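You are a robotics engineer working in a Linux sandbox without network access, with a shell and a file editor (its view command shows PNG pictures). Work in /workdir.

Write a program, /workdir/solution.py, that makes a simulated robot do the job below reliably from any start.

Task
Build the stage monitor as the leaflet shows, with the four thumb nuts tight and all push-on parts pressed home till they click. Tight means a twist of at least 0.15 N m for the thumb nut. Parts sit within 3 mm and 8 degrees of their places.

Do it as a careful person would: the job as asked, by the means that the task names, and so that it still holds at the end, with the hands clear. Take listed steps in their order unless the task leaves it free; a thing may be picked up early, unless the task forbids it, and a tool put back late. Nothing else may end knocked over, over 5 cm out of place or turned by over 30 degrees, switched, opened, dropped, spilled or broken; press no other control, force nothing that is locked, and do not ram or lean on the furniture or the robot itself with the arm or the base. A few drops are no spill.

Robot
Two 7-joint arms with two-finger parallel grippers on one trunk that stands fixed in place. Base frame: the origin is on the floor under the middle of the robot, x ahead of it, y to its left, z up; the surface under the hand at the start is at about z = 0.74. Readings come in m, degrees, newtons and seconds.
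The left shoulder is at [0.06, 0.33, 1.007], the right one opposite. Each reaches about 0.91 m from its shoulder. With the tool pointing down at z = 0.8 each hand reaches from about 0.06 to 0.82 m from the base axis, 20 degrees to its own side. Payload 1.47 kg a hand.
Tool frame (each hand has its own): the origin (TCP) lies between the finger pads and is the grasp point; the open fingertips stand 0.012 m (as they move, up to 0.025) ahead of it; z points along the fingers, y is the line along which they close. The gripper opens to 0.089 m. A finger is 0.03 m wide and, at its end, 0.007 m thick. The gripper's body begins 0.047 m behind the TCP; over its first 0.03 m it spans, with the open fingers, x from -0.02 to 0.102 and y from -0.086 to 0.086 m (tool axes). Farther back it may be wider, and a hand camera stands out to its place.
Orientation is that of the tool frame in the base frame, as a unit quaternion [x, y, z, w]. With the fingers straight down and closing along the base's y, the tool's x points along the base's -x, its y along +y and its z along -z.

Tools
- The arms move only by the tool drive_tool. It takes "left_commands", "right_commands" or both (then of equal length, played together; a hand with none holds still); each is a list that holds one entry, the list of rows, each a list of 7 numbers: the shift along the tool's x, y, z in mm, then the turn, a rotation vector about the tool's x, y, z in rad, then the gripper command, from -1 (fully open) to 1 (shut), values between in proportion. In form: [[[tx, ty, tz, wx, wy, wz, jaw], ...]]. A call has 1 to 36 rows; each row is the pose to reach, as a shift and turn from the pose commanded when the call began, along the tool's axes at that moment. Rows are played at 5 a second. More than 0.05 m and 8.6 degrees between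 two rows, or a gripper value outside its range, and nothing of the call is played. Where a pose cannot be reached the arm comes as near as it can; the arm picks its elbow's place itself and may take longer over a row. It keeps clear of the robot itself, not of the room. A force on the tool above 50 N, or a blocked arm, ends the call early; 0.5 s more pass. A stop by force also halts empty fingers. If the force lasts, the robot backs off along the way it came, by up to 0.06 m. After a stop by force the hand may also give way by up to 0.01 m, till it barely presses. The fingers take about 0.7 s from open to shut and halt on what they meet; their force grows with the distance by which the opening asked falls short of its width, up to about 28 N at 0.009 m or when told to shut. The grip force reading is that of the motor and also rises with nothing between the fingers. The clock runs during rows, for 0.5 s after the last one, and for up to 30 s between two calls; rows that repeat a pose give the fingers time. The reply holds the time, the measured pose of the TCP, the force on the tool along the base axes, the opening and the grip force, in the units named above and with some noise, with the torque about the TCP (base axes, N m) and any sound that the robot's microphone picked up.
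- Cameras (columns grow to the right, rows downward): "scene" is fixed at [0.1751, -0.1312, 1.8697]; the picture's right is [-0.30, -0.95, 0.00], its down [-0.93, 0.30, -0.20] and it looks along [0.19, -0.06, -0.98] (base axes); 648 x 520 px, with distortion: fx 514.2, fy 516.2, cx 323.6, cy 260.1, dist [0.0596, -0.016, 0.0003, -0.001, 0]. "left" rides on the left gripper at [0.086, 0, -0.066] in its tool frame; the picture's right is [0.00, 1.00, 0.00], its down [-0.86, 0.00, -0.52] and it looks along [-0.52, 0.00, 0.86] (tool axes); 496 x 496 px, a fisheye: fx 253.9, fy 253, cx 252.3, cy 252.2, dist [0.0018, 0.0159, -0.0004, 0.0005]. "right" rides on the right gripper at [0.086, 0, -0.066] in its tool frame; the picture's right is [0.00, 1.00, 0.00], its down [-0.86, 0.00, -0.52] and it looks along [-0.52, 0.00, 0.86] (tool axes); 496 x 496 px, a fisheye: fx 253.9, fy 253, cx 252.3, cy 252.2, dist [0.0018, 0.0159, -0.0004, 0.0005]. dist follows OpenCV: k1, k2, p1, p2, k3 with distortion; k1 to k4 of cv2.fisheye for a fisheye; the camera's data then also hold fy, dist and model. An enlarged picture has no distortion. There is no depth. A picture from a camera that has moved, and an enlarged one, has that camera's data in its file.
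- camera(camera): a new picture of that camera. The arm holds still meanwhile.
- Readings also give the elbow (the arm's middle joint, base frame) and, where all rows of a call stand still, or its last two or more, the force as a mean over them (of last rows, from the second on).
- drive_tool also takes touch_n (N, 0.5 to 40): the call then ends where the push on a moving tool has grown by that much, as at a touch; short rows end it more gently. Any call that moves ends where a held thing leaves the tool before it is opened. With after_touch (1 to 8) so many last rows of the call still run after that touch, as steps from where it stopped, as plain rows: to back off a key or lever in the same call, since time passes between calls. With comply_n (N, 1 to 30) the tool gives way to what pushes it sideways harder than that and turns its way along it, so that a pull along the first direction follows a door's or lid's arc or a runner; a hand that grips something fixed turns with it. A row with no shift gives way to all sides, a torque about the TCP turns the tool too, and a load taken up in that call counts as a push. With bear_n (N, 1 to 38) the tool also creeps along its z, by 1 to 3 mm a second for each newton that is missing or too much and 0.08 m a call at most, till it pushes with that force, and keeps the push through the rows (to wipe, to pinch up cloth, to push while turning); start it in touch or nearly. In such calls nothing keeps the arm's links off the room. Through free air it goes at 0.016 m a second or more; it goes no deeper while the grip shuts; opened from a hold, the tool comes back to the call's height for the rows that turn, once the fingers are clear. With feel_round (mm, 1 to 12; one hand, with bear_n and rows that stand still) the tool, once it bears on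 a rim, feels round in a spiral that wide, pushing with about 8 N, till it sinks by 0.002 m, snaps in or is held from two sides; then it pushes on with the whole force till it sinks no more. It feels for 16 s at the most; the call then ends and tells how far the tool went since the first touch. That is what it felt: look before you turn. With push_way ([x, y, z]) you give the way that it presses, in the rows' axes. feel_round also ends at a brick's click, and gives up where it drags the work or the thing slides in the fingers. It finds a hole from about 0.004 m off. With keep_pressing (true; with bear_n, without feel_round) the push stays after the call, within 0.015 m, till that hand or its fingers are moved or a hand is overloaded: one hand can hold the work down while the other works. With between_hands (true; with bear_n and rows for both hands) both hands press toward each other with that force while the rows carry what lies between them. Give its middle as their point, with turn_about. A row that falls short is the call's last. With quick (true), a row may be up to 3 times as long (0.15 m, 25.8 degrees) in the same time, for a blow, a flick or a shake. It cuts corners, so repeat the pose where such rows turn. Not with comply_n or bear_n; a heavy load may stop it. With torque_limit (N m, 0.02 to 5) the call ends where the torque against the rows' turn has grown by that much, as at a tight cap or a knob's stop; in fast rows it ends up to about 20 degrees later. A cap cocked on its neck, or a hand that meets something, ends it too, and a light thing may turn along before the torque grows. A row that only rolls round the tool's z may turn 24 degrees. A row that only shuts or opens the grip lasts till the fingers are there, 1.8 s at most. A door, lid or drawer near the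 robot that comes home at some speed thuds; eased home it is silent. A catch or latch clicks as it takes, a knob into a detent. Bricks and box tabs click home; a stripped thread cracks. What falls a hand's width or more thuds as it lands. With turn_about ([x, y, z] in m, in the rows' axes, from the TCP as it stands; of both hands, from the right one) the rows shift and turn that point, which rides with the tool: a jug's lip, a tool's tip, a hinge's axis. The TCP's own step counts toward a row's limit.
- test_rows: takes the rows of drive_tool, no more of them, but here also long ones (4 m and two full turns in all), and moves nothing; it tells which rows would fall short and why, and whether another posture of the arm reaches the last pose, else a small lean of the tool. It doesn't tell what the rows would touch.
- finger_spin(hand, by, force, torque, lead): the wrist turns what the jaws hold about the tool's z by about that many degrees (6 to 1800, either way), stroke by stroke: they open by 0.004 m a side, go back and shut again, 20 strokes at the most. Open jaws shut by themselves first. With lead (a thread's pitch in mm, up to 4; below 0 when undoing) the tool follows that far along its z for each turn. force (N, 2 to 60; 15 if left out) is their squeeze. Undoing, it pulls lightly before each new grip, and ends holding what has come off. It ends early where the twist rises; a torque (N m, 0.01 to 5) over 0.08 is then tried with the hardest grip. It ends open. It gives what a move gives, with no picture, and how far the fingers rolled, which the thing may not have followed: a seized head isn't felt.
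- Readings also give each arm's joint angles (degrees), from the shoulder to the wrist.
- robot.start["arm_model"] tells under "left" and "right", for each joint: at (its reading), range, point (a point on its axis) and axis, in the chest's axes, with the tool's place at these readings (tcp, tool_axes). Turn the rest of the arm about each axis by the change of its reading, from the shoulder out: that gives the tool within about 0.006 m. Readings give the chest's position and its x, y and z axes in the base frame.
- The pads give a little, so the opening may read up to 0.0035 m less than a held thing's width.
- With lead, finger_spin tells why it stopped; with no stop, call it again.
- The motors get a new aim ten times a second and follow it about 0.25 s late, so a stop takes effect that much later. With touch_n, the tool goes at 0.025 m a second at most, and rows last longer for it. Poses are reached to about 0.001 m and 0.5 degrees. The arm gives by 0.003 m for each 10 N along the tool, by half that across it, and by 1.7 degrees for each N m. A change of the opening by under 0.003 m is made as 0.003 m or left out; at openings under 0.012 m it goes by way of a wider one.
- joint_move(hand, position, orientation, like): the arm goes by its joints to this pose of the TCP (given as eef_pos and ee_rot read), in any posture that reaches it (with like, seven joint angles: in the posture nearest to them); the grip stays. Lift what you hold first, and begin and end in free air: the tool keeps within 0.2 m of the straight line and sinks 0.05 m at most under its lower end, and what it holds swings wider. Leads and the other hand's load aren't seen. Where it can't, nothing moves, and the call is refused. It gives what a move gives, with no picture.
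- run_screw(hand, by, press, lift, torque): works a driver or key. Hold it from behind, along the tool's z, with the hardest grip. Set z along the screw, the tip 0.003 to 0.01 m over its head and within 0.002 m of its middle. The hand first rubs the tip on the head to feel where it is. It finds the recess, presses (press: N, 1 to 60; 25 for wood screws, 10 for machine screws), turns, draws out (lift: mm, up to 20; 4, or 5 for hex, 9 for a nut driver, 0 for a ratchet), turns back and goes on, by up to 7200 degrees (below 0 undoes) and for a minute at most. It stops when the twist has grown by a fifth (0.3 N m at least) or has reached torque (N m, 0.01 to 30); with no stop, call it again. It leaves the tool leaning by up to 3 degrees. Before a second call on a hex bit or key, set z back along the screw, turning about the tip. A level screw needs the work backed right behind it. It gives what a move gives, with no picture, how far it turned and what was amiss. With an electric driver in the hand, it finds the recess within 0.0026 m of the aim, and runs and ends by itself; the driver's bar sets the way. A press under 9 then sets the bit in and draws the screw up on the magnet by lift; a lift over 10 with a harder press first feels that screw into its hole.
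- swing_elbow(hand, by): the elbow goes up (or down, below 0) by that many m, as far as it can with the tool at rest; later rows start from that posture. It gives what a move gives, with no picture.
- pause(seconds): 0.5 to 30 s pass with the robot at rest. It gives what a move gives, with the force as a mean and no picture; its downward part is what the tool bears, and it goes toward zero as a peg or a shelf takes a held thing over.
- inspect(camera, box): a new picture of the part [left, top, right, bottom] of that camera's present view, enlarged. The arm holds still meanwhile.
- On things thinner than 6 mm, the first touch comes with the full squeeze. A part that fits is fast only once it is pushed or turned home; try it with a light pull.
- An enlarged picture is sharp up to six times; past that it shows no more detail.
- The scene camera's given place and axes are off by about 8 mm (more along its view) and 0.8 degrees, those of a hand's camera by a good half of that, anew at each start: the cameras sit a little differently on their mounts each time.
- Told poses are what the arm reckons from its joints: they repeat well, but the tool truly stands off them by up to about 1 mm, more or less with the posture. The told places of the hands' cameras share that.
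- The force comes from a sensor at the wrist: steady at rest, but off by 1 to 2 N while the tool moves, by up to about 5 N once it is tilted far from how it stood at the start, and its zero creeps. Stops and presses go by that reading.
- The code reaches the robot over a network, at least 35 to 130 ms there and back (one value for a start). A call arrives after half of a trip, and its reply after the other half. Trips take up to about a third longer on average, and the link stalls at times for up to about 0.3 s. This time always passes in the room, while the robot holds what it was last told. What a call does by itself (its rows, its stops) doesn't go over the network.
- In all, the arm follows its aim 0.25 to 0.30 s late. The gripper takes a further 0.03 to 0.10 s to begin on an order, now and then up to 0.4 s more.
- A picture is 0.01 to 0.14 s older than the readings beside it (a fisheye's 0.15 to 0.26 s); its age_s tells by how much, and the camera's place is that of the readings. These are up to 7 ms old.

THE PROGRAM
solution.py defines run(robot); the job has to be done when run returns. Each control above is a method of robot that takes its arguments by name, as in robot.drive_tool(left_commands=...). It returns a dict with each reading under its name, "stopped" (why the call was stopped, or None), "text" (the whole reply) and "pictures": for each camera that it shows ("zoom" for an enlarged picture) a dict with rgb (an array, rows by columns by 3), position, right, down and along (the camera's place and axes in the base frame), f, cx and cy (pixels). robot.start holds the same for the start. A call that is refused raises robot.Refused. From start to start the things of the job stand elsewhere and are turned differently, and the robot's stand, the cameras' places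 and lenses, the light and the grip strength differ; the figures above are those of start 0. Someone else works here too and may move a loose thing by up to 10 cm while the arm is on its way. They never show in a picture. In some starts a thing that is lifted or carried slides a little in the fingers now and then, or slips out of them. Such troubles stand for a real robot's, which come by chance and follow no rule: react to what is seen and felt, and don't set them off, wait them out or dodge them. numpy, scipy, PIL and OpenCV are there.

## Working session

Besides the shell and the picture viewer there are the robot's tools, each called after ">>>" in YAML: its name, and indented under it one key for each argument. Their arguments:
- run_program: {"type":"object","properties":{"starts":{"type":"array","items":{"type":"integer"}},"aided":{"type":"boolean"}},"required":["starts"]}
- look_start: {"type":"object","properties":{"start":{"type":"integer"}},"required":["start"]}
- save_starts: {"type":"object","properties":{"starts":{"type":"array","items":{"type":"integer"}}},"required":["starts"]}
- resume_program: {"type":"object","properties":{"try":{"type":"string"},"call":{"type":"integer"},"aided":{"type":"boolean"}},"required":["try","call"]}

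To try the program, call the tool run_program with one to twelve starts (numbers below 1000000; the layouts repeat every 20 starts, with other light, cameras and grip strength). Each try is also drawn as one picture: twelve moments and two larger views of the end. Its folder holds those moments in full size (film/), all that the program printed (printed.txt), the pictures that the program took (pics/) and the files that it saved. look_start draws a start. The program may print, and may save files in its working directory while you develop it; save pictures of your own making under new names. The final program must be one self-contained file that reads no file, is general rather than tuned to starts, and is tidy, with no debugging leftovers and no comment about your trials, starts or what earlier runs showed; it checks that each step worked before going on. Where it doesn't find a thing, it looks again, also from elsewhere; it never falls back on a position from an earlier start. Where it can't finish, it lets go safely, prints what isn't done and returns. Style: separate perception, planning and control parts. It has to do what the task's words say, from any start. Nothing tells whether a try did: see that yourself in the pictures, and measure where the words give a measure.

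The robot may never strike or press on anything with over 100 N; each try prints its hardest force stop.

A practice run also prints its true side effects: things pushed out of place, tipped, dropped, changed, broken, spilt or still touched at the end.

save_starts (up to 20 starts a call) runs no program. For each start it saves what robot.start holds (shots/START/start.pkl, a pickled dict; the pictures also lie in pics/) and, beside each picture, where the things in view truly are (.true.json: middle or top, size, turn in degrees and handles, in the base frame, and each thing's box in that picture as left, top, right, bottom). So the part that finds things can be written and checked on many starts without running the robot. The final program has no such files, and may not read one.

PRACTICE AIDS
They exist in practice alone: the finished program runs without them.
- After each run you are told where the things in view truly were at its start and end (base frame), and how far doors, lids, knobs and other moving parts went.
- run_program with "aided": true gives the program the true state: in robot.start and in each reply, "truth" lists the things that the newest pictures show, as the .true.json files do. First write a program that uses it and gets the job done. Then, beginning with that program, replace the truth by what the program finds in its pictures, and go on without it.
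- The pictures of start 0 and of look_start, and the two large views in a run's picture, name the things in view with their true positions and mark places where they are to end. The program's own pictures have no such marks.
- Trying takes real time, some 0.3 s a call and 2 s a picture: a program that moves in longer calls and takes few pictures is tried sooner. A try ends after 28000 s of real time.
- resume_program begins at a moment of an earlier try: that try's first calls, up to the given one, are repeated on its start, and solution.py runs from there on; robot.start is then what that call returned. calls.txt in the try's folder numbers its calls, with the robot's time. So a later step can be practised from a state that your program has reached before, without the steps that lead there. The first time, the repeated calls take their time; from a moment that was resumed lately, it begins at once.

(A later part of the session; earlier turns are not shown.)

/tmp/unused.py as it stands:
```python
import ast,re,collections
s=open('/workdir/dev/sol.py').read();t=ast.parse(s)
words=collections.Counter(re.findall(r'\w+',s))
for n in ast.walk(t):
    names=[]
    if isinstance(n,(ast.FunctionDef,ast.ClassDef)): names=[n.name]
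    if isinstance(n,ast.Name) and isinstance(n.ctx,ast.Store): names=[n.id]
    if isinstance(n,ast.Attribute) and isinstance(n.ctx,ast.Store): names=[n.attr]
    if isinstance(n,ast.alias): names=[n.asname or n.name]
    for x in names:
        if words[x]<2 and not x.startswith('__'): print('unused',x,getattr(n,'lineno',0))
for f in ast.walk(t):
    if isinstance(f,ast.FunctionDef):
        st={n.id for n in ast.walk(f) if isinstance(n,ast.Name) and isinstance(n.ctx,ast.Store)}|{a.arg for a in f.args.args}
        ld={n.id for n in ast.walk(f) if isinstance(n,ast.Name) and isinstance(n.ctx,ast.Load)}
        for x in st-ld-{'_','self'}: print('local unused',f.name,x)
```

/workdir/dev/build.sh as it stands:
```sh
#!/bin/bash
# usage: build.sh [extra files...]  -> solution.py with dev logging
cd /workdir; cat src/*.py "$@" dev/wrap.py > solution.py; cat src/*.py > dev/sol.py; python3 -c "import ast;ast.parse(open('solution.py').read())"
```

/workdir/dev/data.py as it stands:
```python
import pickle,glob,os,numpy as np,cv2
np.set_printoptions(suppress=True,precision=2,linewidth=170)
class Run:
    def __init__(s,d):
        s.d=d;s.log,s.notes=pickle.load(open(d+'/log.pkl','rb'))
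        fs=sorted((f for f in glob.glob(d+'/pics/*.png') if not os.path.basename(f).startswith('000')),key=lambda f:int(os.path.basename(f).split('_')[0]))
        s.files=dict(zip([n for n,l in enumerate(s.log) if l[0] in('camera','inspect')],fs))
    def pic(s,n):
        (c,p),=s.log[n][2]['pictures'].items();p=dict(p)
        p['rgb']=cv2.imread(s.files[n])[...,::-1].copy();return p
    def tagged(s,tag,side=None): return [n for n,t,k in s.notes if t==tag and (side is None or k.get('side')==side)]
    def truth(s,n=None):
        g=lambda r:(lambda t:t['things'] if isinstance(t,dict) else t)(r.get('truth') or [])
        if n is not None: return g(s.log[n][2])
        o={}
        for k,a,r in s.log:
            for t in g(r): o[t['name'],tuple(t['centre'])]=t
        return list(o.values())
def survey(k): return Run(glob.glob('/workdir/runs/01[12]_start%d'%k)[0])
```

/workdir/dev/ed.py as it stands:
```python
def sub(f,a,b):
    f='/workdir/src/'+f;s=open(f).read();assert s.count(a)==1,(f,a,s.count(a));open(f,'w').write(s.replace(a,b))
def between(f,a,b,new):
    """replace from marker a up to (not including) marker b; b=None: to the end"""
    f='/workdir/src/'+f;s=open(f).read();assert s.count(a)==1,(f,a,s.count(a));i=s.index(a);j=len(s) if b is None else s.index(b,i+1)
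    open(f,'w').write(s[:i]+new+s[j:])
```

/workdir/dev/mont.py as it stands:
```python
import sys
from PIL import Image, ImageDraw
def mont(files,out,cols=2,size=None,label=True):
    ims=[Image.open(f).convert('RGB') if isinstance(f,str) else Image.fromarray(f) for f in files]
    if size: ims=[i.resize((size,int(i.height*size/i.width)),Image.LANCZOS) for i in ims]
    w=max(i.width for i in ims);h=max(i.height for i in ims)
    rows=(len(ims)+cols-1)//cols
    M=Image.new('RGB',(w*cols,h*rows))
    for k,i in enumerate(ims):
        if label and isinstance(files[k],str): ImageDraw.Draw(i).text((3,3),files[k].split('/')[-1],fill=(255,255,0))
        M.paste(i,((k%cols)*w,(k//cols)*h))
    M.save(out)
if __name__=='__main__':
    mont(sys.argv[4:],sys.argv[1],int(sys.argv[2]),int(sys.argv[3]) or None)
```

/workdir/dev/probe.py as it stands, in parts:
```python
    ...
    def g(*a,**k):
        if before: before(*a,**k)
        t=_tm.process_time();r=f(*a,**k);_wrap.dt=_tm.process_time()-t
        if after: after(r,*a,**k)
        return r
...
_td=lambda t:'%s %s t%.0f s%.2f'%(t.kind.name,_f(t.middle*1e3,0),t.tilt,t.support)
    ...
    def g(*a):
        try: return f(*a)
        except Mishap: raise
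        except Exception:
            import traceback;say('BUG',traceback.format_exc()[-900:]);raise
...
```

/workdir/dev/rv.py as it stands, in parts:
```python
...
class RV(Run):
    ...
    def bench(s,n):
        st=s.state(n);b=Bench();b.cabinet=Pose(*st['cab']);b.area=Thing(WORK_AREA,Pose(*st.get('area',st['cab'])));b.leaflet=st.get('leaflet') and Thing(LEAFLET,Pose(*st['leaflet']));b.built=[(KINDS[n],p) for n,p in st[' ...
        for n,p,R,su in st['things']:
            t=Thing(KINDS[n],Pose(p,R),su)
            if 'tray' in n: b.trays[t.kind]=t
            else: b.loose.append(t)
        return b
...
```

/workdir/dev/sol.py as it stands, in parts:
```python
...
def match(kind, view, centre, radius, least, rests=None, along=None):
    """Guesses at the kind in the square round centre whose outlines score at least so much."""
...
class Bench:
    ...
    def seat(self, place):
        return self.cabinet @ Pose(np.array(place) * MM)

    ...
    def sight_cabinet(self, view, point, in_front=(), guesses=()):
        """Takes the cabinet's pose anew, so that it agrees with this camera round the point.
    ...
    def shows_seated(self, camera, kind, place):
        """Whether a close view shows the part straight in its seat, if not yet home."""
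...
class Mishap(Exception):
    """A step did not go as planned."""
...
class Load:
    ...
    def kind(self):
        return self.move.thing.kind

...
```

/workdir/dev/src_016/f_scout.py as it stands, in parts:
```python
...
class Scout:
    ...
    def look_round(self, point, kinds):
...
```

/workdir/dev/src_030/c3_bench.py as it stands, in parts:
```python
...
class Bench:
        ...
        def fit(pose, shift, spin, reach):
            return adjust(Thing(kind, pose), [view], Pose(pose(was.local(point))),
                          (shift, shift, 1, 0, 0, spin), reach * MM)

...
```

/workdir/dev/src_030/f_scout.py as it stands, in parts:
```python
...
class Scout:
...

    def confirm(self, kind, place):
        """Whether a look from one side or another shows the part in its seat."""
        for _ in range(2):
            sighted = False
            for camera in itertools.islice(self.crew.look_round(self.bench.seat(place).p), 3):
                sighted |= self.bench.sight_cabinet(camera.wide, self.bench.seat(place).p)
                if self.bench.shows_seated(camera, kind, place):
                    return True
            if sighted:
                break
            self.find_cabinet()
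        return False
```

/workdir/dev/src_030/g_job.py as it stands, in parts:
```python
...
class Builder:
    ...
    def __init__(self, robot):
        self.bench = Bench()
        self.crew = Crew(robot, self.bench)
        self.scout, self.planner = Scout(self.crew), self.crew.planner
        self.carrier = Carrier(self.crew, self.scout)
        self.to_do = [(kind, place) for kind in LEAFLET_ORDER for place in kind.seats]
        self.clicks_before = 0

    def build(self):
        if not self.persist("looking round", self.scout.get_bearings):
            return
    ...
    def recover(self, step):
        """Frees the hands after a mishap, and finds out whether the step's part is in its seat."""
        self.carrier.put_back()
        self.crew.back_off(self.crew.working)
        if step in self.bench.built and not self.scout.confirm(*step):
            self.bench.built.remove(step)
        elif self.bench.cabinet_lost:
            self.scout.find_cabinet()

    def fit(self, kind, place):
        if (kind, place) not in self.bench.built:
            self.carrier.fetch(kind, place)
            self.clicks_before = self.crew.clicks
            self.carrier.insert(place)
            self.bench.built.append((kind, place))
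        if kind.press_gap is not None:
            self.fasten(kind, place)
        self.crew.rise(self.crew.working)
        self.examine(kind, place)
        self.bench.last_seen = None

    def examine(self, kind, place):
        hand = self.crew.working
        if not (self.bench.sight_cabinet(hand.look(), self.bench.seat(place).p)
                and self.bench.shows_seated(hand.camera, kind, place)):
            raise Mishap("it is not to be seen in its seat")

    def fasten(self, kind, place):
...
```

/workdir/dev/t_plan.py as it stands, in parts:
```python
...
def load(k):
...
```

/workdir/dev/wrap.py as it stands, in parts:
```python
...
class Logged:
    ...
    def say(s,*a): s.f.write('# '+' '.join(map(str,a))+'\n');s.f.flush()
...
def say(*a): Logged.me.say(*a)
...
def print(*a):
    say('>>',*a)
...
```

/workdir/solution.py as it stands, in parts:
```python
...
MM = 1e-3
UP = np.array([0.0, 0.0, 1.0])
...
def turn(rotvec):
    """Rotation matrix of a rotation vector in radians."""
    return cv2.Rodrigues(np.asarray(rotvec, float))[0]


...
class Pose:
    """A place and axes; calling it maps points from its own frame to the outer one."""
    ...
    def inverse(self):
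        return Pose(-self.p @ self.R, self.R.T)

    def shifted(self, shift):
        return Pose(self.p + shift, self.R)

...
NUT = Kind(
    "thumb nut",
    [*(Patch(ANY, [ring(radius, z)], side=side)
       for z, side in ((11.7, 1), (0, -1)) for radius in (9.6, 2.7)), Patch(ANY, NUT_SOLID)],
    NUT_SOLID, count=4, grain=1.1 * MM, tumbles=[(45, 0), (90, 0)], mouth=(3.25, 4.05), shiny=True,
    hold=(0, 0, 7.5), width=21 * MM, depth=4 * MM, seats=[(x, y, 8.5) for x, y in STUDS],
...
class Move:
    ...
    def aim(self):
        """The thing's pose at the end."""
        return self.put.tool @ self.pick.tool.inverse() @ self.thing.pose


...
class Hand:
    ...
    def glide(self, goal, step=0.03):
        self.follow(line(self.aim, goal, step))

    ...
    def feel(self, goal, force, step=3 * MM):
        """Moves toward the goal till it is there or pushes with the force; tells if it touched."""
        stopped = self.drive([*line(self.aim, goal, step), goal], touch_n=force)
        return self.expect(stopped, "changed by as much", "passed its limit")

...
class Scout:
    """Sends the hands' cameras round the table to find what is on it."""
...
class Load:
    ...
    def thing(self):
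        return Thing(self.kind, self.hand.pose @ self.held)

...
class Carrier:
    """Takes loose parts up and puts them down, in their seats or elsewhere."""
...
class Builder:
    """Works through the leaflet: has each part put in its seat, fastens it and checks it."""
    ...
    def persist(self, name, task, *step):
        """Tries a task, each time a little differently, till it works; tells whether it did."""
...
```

View /tmp/a.png

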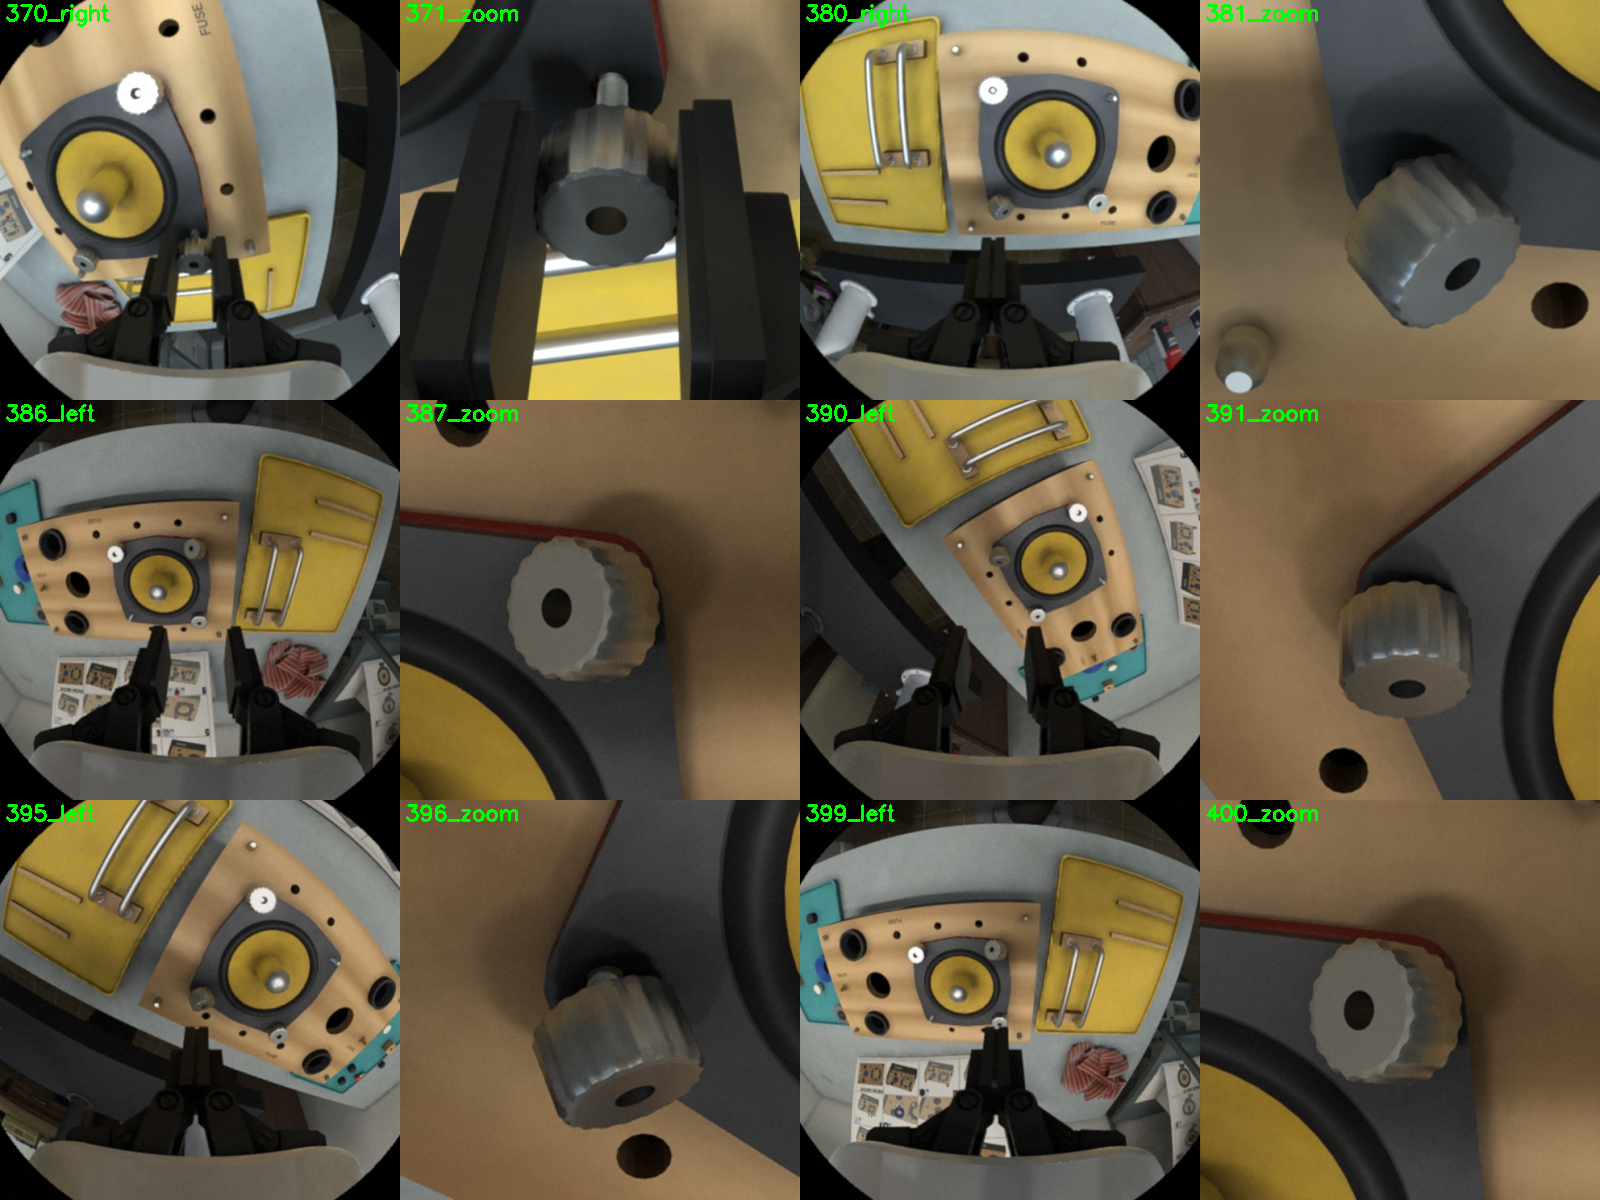

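```bash
cd /workdir; cat > /tmp/e2.py <<'E'
from ed import *
between('f_scout.py','    def confirm(self, kind, place):','            if sighted:','''    def confirm(self, kind, place, votes):
        """Whether so many of the looks from three sides show the part in its seat."""
        for _ in range(2):
            sighted, ayes = False, 0
            for camera in itertools.islice(self.crew.look_round(self.bench.seat(place).p), 3):
                sighted |= self.bench.sight_cabinet(camera.wide, self.bench.seat(place).p)
                ayes += self.bench.shows_seated(camera, kind, place)
                if ayes == votes:
                    return True
''')
J='g_job.py'
sub(J,'''        self.clicks_before = 0

''','''        self.clicks_before = 0
        self.misgivings = 0  # how many checks in a row have not shown the latest part in its seat

''')
sub(J,'''        if step in self.bench.built and not self.scout.confirm(*step):
''','''        votes = 1 if self.misgivings < 2 else 2  # from one side, a cocked part can look straight
        if step in self.bench.built and not self.scout.confirm(*step, votes):
''')
sub(J,'''            self.clicks_before = self.crew.clicks
''','''            self.clicks_before, self.misgivings = self.crew.clicks, 0
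''')
sub(J,'''            raise Mishap("it is not to be seen in its seat")
''','''            self.misgivings += 1
            raise Mishap("it is not to be seen in its seat")
        self.misgivings = 0
''')
E
dev/py /tmp/e2.py; awk 'length>100' src/*.py; diff <(cat dev/src_030/*.py) <(cat src/*.py); ls shots 2>/dev/null | head -3; ls -d runs/*_start3 runs/*_start23 runs/*_start143 2>/dev/null; sed -n '330,336p' runs/031_start163/calls.txt
```

```text
2120,2121c2120,2121
<     def confirm(self, kind, place):
<         """Whether a look from one side or another shows the part in its seat."""
---
>     def confirm(self, kind, place, votes):
>         """Whether so many of the looks from three sides show the part in its seat."""
2123c2123
<             sighted = False
---
>             sighted, ayes = False, 0
2126c2126,2127
<                 if self.bench.shows_seated(camera, kind, place):
---
>                 ayes += self.bench.shows_seated(camera, kind, place)
>                 if ayes == votes:
2395a2397
>         self.misgivings = 0  # how many checks in a row have not shown the latest part in its seat
2423c2425,2426
<         if step in self.bench.built and not self.scout.confirm(*step):
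---
>         votes = 1 if self.misgivings < 2 else 2  # from one side, a cocked part can look straight
>         if step in self.bench.built and not self.scout.confirm(*step, votes):
2431c2434
<             self.clicks_before = self.crew.clicks
---
>             self.clicks_before, self.misgivings = self.crew.clicks, 0
2443a2447
>             self.misgivings += 1
2444a2449
>         self.misgivings = 0
0
1
10
runs/011_start3
runs/013_start3
runs/014_start3
runs/015_start3
runs/025_start143
330 786.7 s drive_tool
331 787.9 s drive_tool
332 790.6 s drive_tool
333 792.0 s drive_tool
334 794.8 s joint_move
335 795.8 s pause
336 795.9 s camera
```

```bash
cd /workdir; dev/py -c "
from rv import *
r=RV('030_start223');s=r.log[0][2];print(list(s));a=s.get('arm_model');print(a and a['left']['at'],s['left_joint angles'])"; cat dev/spoil.py | head -60
```

```text
['stopped', 'text', 't', 'left_eef_pos', 'left_ee_rot', 'left_contact_force', 'left_ft_torque', 'left_finger_gap', 'left_finger_force', 'left_joint angles', 'left_elbow', 'right_eef_pos', 'right_ee_rot', 'right_contact_force', 'right_ft_torque', 'right_finger_gap', 'right_finger_force', 'right_joint angles', 'right_elbow', "left joints allow a turn about the tool's z of", 'chest position', 'chest axes', 'truth', 'arm_model', 'pictures']
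[48.47, 5.89, 1.65, 92.7, -0.19, 81.43, -129.89] [33.3, 18.5, 3.6, 118.2, -2.2, 43.3, 50.6]

# ---------------------------------------------------------------- dev: turn parts over on purpose
_is_rev=is_reversed
_MODE=[None]
def is_reversed(thing,view):
    r=_is_rev(thing,view)
    if thing.kind.mouth: say('reversed?',r,'t%.0f'%thing.tilt,'slant %.0f'%angle_between(thing.pose.axis,view.camera.p-thing.middle),'mode',_MODE[0])
    return {None:r,'blind':False,'wrong':not r}[_MODE[0]]
def _spoil(s,kind,place):
    b,c=s.bench,s.carrier;_D['step']=len(b.built),kind.name
    if _D['rng'] is None: _D['rng']=np.random.default_rng(1)
    s.scout.find([kind]);t=b.of_kind(kind)[0];b.forget(t);u=t.reversed;b.loose.append(u);_MODE[0]='blind'
    c.rearrange([u],b.seat(place));say('SPOILT lying')
    if _D['rng'].random()<.35: return
    for _ in range(3):
        ly=[t for t in b.of_kind(kind) if 45<t.tilt<135]
        if not ly: return
        _MODE[0]='wrong'
        try: c.rearrange(ly,b.seat(place));say('SPOILT flat');return
        except Mishap as m:
            say('spoil',m)
            if 'other way' not in str(m): raise
_fit0=Builder.fit;_spoilt=set()
def _fit1(s,kind,place):
    if kind.mouth and kind not in _spoilt:
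        _spoilt.add(kind)
        try: _spoil(s,kind,place)
        finally: _MODE[0]=None
        s.bench.loose=[t for t in s.bench.loose if t.kind is not kind or t.tilt<135]
        if kind is NUT:
            odd=min(s.bench.of_kind(NUT),key=lambda t:np.linalg.norm(t.middle-s.bench.last_seen));_ok=Bench.of_kind
            s.bench.of_kind=lambda k:[t for t in _ok(s.bench,k) if k is not NUT or np.linalg.norm(t.middle-s.bench.last_seen)<.05] or _ok(s.bench,k)
    r=_fit0(s,kind,place)
    s.bench.__dict__.pop('of_kind',None)
    return r
Builder.fit=_fit1
_init0=Builder.__init__
def _init1(s,robot):
    _init0(s,robot);s.to_do=[st for K in PLAN for st in s.to_do if st[0] is K]
Builder.__init__=_init1
```

```bash
cd /workdir; cat > /tmp/res2.py <<'E'

def _build(s):
    done=s.to_do[:6];s.bench.built=s.to_do[:7];s.to_do=s.to_do[6:8]
    if not s.persist("looking round",s.scout.get_bearings): return
    s.bench.last_seen=s.bench.seat(s.to_do[0][1])(UP*.01)
    for step in list(s.to_do):
        t=Logged.me.t
        if s.persist(step[0].name,s.fit,*step): s.to_do.remove(step);say('STEP OK',step[0].name,'%.0f'%(Logged.me.t-t))
        else: return say('STEP FAILED',step[0].name,'%.0f'%(Logged.me.t-t))
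Builder.build=_build
_ins=Carrier.insert;_lg=Carrier.let_go;_C=dict(n=0,on=False)
def _ins2(c,place):
    _C['on']=place==NUT.seats[3] and _C['n']<1
    try: return _ins(c,place)
    finally: _C['on']=False
def _lg2(c):
    if _C['on']:
        _C['n']+=1;h=c.load.hand;h.glide(h.pose.shifted(UP*3*MM));tip=Pose(c.load.thing.pose.p,h.aim.R)
        h.feel(tip@Pose(R=turn((0,np.radians(22),0)))@tip.inverse()@h.aim,10);say('COCKED',_td(c.load.thing))
    _lg(c)
Carrier.insert=_ins2;Carrier.let_go=_lg2
_search=Scout.search
def _search2(s,*a,**k):
    if _tm.time()-Logged.me.w0>1500: Scout.MOST_VAIN_ROUNDS=0;raise Mishap('out of time')
    return _search(s,*a,**k)
Scout.search=_search2
E
cp solution.py dev/solution_031.py; dev/build.sh dev/probe.py /tmp/res2.py; cd /tmp && /workdir/dev/py -c "
import runpy;g=runpy.run_path('/workdir/solution.py');print('ok',[(k.name,p) for k in g['LEAFLET_ORDER'] for p in k.seats][:8])"
```

```text
ok [('port tube', (-62, -82, -48.5)), ('port tube', (62, -82, -48.5)), ('gasket', (0, 62, 0)), ('woofer', (0, 62, -41)), ('thumb nut', (-45, 17, 8.5)), ('thumb nut', (45, 107, 8.5)), ('thumb nut', (-45, 107, 8.5)), ('thumb nut', (45, 17, 8.5))]
```

>>> resume_program:
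  try: "031_start163"
  call: 334
  aided: true

```text
start 163: the program ran to its end; ended at 1392 s after 229 calls; force stops 0; side effects: none; picture: runs/032_start163/film.png
truly, at the start (base frame, m): woofer gasket middle [0.41, 0.151, 0.755], turned -94.0 degrees; yellow-cone woofer middle [0.561, 0.142, 0.782], turned -94.0 degrees; dome tweeter middle [0.587, -0.445, 0.763], turned -90.0 degrees; port tube middle [0.603, -0.529, 0.764], turned 153.0 degrees; port tube middle [0.587, -0.6, 0.774], turned -90.0 degrees; thumb nut middle [0.43, -0.43, 0.751], turned -90.0 degrees; thumb nut middle [0.43, -0.486, 0.751], turned -90.0 degrees; thumb nut middle [0.457, -0.551, 0.751], turned 100.0 degrees; thumb nut middle [0.43, -0.598, 0.751], turned -90.0 degrees; tweeter horn middle [0.482, -0.456, 0.757], turned -91.0 degrees; guard bar middle [0.524, 0.046, 0.771], turned -94.0 degrees; guard bar middle [0.522, 0.004, 0.771], turned -94.0 degrees; rubber bumper middle [0.455, -0.667, 0.748], turned -13.0 degrees; rubber bumper middle [0.375, -0.472, 0.753], turned -41.0 degrees; rubber bumper middle [0.402, -0.547, 0.753], turned 3.0 degrees; rubber bumper middle [0.357, -0.566, 0.753], turned 10.0 degrees
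truly, at the end (base frame, m): woofer gasket middle [0.484, -0.143, 0.842], turned -89.0 degrees; yellow-cone woofer middle [0.484, -0.143, 0.836], turned -89.0 degrees; dome tweeter middle [0.587, -0.445, 0.763], turned -90.0 degrees; port tube middle [0.548, -0.286, 0.82], turned 118.0 degrees; port tube middle [0.424, -0.287, 0.82], turned -105.0 degrees; thumb nut middle [0.53, -0.187, 0.854], turned -94.0 degrees; thumb nut middle [0.439, -0.188, 0.854], turned -26.0 degrees; thumb nut middle [0.528, -0.097, 0.854], turned 153.0 degrees; thumb nut middle [0.438, -0.098, 0.854], turned -62.0 degrees; tweeter horn middle [0.482, -0.456, 0.757], turned -91.0 degrees; guard bar middle [0.524, 0.046, 0.771], turned -94.0 degrees; guard bar middle [0.522, 0.004, 0.771], turned -94.0 degrees; rubber bumper middle [0.455, -0.667, 0.748], turned -13.0 degrees; rubber bumper middle [0.375, -0.472, 0.753], turned -40.0 degrees; rubber bumper middle [0.402, -0.547, 0.753], turned 4.0 degrees; rubber bumper middle [0.357, -0.566, 0.753], turned 10.0 degrees
```

```bash
cd /workdir; grep -a '^# ' runs/032_start163/log.txt | grep -av 'fit cabinet' | awk '/====/{f=1} f' | cut -c1-170
```

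```text
# ==== thumb nut (-45, 107, 8.5) call 78 t 875
# seated thumb nut 83 False s0.46 [-0.7 -0.8 2.7] t0.0
# >> thumb nut: it is not to be seen in its seat
# seated thumb nut 87 False s0.50 [-0.4 -1.3 2.4] t0.0
# seated thumb nut 91 False s0.54 [-0.3 -0.7 2.6] t0.0
# seated thumb nut 95 False s0.26 [-0.2 -0.1 2.5] t0.0
# ==== thumb nut (-45, 107, 8.5) call 95 t 904
# study thumb nut [440 -103 851] t42 s0.80 [120, 124, 128] -> thumb nut [438 -103 861] t38 s0.95 | ['thumb nut [436 -101 853] t37 s0.46'] 2.6s
# admit thumb nut [438 -103 861] t38 s0.95
# search [0.44 -0.10 0.84] 13s missing [] weak []
# PICK l [438 -103 861] t38 c1.1(g0.2 p0.4 u0.3) gap31 h-115/-90 t38/0 lift0.0
# sight thumb nut [133] s0.94 [-0.4 -0.3 -0.1] [0.8 -0.9 -0.5] at [438.0 -103.2 860.6] t39
# sight thumb nut [133, 138] s0.93 [0.1 -0.1 0.1] [0.8 -0.8 -0.0] at [438.1 -103.3 860.8] t40
#    feel 5 short 0.1 side [0.1 -0.1] 
# sight_load thumb nut [145] s0.92 [-0.0 -0.1 -0.1] [0.0 0.1 -0.0] at [441.6 -99.1 869.1] t0
#    feel 4 short 9.6 side [-0.2 -0.3] T
# LETGO thumb nut [438 -99 860] t1 s1.00 above aim 5.5
# seated thumb nut 156 True s0.94 [0.1 0.6 5.2] t0.0
#    feel 4 short 11.2 side [0.3 0.4] T
# gauge 6.2 clicks 0
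#    feel 5 short -0.1 side [-0.1 -0.9] 
#    feel 4 short 6.6 side [0.1 -0.2] T
# gauge 1.6 clicks 0
#    feel 5 short -0.3 side [0.0 -0.2] 
#    feel 4 short 6.4 side [-0.1 -0.2] T
# gauge 1.4 clicks 0
# seated thumb nut 177 True s0.96 [-0.5 0.0 2.3] t0.0
# STEP OK thumb nut 288
# ==== thumb nut (45, 17, 8.5) call 177 t 1163
# PICK r [430 -429 751] t0 c0.7(g0.0 p0.3 u0.3) gap31 h-15/46 t0/0 lift0.0
# sight thumb nut [184] s0.97 [-0.8 -0.3 0.1] [-0.0 -0.0 -0.0] at [429.5 -429.5 751.0] t0
# sight thumb nut [184, 189] s0.99 [0.2 -0.0 0.7] [0.0 -0.0 -0.0] at [429.7 -429.5 751.7] t0
#    feel 5 short -0.1 side [-0.2 -0.1] 
# sight_load thumb nut [196] s0.96 [0.3 -0.2 -0.0] [-0.0 0.1 -0.0] at [529.9 -186.9 869.0] t0
#    feel 4 short 6.6 side [0.2 -0.4] T
# COCKED thumb nut [528 -188 862] t22 s1.00
# LETGO thumb nut [528 -188 862] t22 s1.00 above aim 8.2
# seated thumb nut 207 True s0.96 [0.1 -0.8 5.1] t0.0
#    feel 4 short 10.7 side [0.1 0.1] T
# gauge 5.7 clicks 0
#    feel 5 short -0.1 side [-0.3 0.1] 
#    feel 4 short 5.9 side [-0.2 -0.3] T
# gauge 0.9 clicks 0
#    feel 5 short -0.2 side [-0.1 -0.1] 
#    feel 4 short 5.9 side [-0.3 0.3] T
# gauge 0.9 clicks 0
# seated thumb nut 229 True s0.94 [-0.4 0.1 0.4] t0.0
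# STEP OK thumb nut 229
# wall 1107 sim 1392 calls 229
```

```bash
cd /workdir; cat runs/02[0-8]_*/log.txt | grep -a '^# seated' | python3 -c "
import sys,re,collections,numpy as np
D=collections.defaultdict(list)
for l in sys.stdin:
    m=re.match(r'# seated (.*) \d+ (True|False) s([\d.]+)',l)
    D[m[1],m[2]].append(float(m[3]))
for k in sorted(D): v=np.sort(D[k]);print(k,len(v),np.round(np.percentile(v,[0,1,5,50,100]),2),v[:8] if k[1]=='True' else v[-8:])
"
```

```text
('bumper', 'True') 380 [0.94 1.   1.   1.   1.  ] [0.94 0.95 0.98 1.   1.   1.   1.   1.  ]
('fuse', 'False') 9 [0.98 0.98 0.98 1.   1.  ] [0.98 1.   1.   1.   1.   1.   1.   1.  ]
('fuse', 'True') 83 [0.87 0.88 0.98 1.   1.  ] [0.87 0.88 0.96 0.98 0.98 0.98 0.98 0.98]
('gasket', 'True') 88 [0.73 0.75 0.76 0.83 0.91] [0.73 0.75 0.75 0.76 0.76 0.77 0.77 0.77]
('guard bar', 'True') 150 [0.67 0.73 0.78 0.84 0.92] [0.67 0.71 0.75 0.75 0.76 0.76 0.78 0.78]
('horn', 'False') 3 [0.14 0.14 0.14 0.16 0.22] [0.14 0.16 0.22]
('horn', 'True') 57 [0.88 0.88 0.89 0.97 1.  ] [0.88 0.88 0.88 0.89 0.91 0.92 0.93 0.93]
('level knob', 'True') 86 [0.95 0.95 0.96 0.98 1.  ] [0.95 0.95 0.96 0.96 0.96 0.96 0.96 0.96]
('port tube', 'True') 142 [1. 1. 1. 1. 1.] [1. 1. 1. 1. 1. 1. 1. 1.]
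('thumb nut', 'False') 4 [0.46 0.46 0.46 0.48 0.48] [0.46 0.47 0.48 0.48]
('thumb nut', 'True') 581 [0.87 0.9  0.91 0.96 1.  ] [0.87 0.87 0.88 0.88 0.89 0.89 0.9  0.9 ]
('tweeter', 'True') 28 [0.99 0.99 1.   1.   1.  ] [0.99 1.   1.   1.   1.   1.   1.   1.  ]
('woofer', 'False') 4 [0.16 0.16 0.17 0.24 0.35] [0.16 0.24 0.25 0.35]
('woofer', 'True') 76 [0.84 0.84 0.86 0.9  0.98] [0.84 0.84 0.85 0.86 0.86 0.86 0.87 0.87]
```

```bash
cd /workdir; grep -a '^# seated \(fuse\|thumb nut\) [0-9]* False' runs/02[0-8]_*/log.txt | cut -c1-120; dev/py -c "
from ed import *
sub('c3_bench.py','fit.support > kind.least_support and fit.tilt < 6','fit.support > kind.least_support + 0.12 and fit.tilt < 6')"; grep -n -B16 -A3 'least_support + 0.12' src/c3_bench.py
```

```text
runs/022_start118/log.txt:# seated thumb nut 913 False s0.48 [-0.2 0.0 7.7] t0.0
runs/022_start118/log.txt:# seated thumb nut 918 False s0.46 [-0.2 1.4 -0.1] t0.0
runs/022_start118/log.txt:# seated thumb nut 922 False s0.47 [-0.0 1.1 -0.2] t0.0
runs/022_start118/log.txt:# seated thumb nut 926 False s0.48 [-0.1 0.1 5.0] t0.0
runs/023_start125/log.txt:# seated fuse 586 False s1.00 [-0.4 0.0 12.6] t0.0
runs/023_start125/log.txt:# seated fuse 590 False s1.00 [-0.0 0.3 12.5] t0.0
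runs/023_start125/log.txt:# seated fuse 594 False s0.98 [0.3 0.1 14.9] t0.0
runs/023_start125/log.txt:# seated fuse 598 False s1.00 [-0.7 0.0 12.6] t0.1
runs/023_start139/log.txt:# seated fuse 571 False s1.00 [-0.2 -0.6 12.6] t0.0
runs/023_start139/log.txt:# seated fuse 580 False s1.00 [-0.6 -0.2 12.5] t0.0
runs/023_start139/log.txt:# seated fuse 584 False s1.00 [-0.1 -0.0 12.5] t0.0
runs/023_start139/log.txt:# seated fuse 588 False s1.00 [0.4 0.0 14.9] t0.0
runs/023_start139/log.txt:# seated fuse 592 False s0.98 [-0.7 -0.3 12.5] t0.1
125-            self.cabinet = now.pose
126-        return not self.cabinet_lost
127-
128-    def shows_seated(self, camera, kind, place):
129-        """Whether a close view shows the part straight in its seat, if not yet home."""
130-        seat = self.seat(place)
131-        view = camera.close_up(Thing(kind, seat))
132-        starts = [Thing(kind.seated, seat.shifted(UP * rise))
133-                  for rise in np.arange(0, kind.play + 5 * MM, 2.5 * MM)]
134-        fits = [adjust(start, [view], Pose(start.middle), (2, 2, 1.5, 1, 1, 1), 4 * MM)
135-                for start in starts]
136-
137-        def offset(thing):
138-            return seat.local(thing.middle) - kind.middle
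139-
140-        fit = max(fits, key=lambda thing: thing.support - np.hypot(*offset(thing)[:2]) / 0.02)
141:        return (fit.support > kind.least_support + 0.12 and fit.tilt < 6
142-                and np.hypot(*offset(fit)[:2]) < 3.5 * MM and offset(fit)[2] < kind.play + MM)
143-
144-    def hides(self, thing, view, aside=0):
```

```bash
cd /workdir; ls runs/031_start161/film | tail -4; dev/py -c "
import cv2;print(cv2.imread('/workdir/runs/031_start161/film.png').shape)
import glob
for f in sorted(glob.glob('/workdir/runs/031_start161/film/*'))[-3:]: print(f,cv2.imread(f).shape)"
```

```text
08_1199s.png
09_1405s.png
10_1733s.png
11_1933s.png
(1000, 1280, 3)
/workdir/runs/031_start161/film/09_1405s.png (400, 640, 3)
/workdir/runs/031_start161/film/10_1733s.png (400, 640, 3)
/workdir/runs/031_start161/film/11_1933s.png (400, 640, 3)
```

```bash
cd /workdir; cp -r src dev/src_033; cat src/*.py > solution.py; cp solution.py dev/sol.py; dev/py /tmp/unused.py; awk 'length>100' solution.py; md5sum solution.py; cat > dev/ends.py <<'E'
import sys,glob,os,cv2,numpy as np
ims=[]
for d in sorted(glob.glob('/workdir/runs/%s_start*'%sys.argv[1])):
    fs=sorted((f for f in glob.glob(d+'/pics/*.png') if 'zoom' not in f and 'scene' not in f),key=lambda f:int(os.path.basename(f).split('_')[0]))
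    im=cv2.resize(cv2.imread(fs[-1])[20:380,40:460],(480,411),interpolation=cv2.INTER_CUBIC);cv2.putText(im,d[-3:],(5,25),0,.9,(0,255,0),2);ims.append(im)
ims+=[ims[0]*0]*(-len(ims)%4)
cv2.imwrite('/tmp/ends_%s.png'%sys.argv[1],np.vstack([np.hstack(ims[i:i+4]) for i in range(0,len(ims),4)]))
E
dev/py ends.py 031
```

```text
e7ad813d0bab642cb538bd02cdbc4acd  solution.py
```

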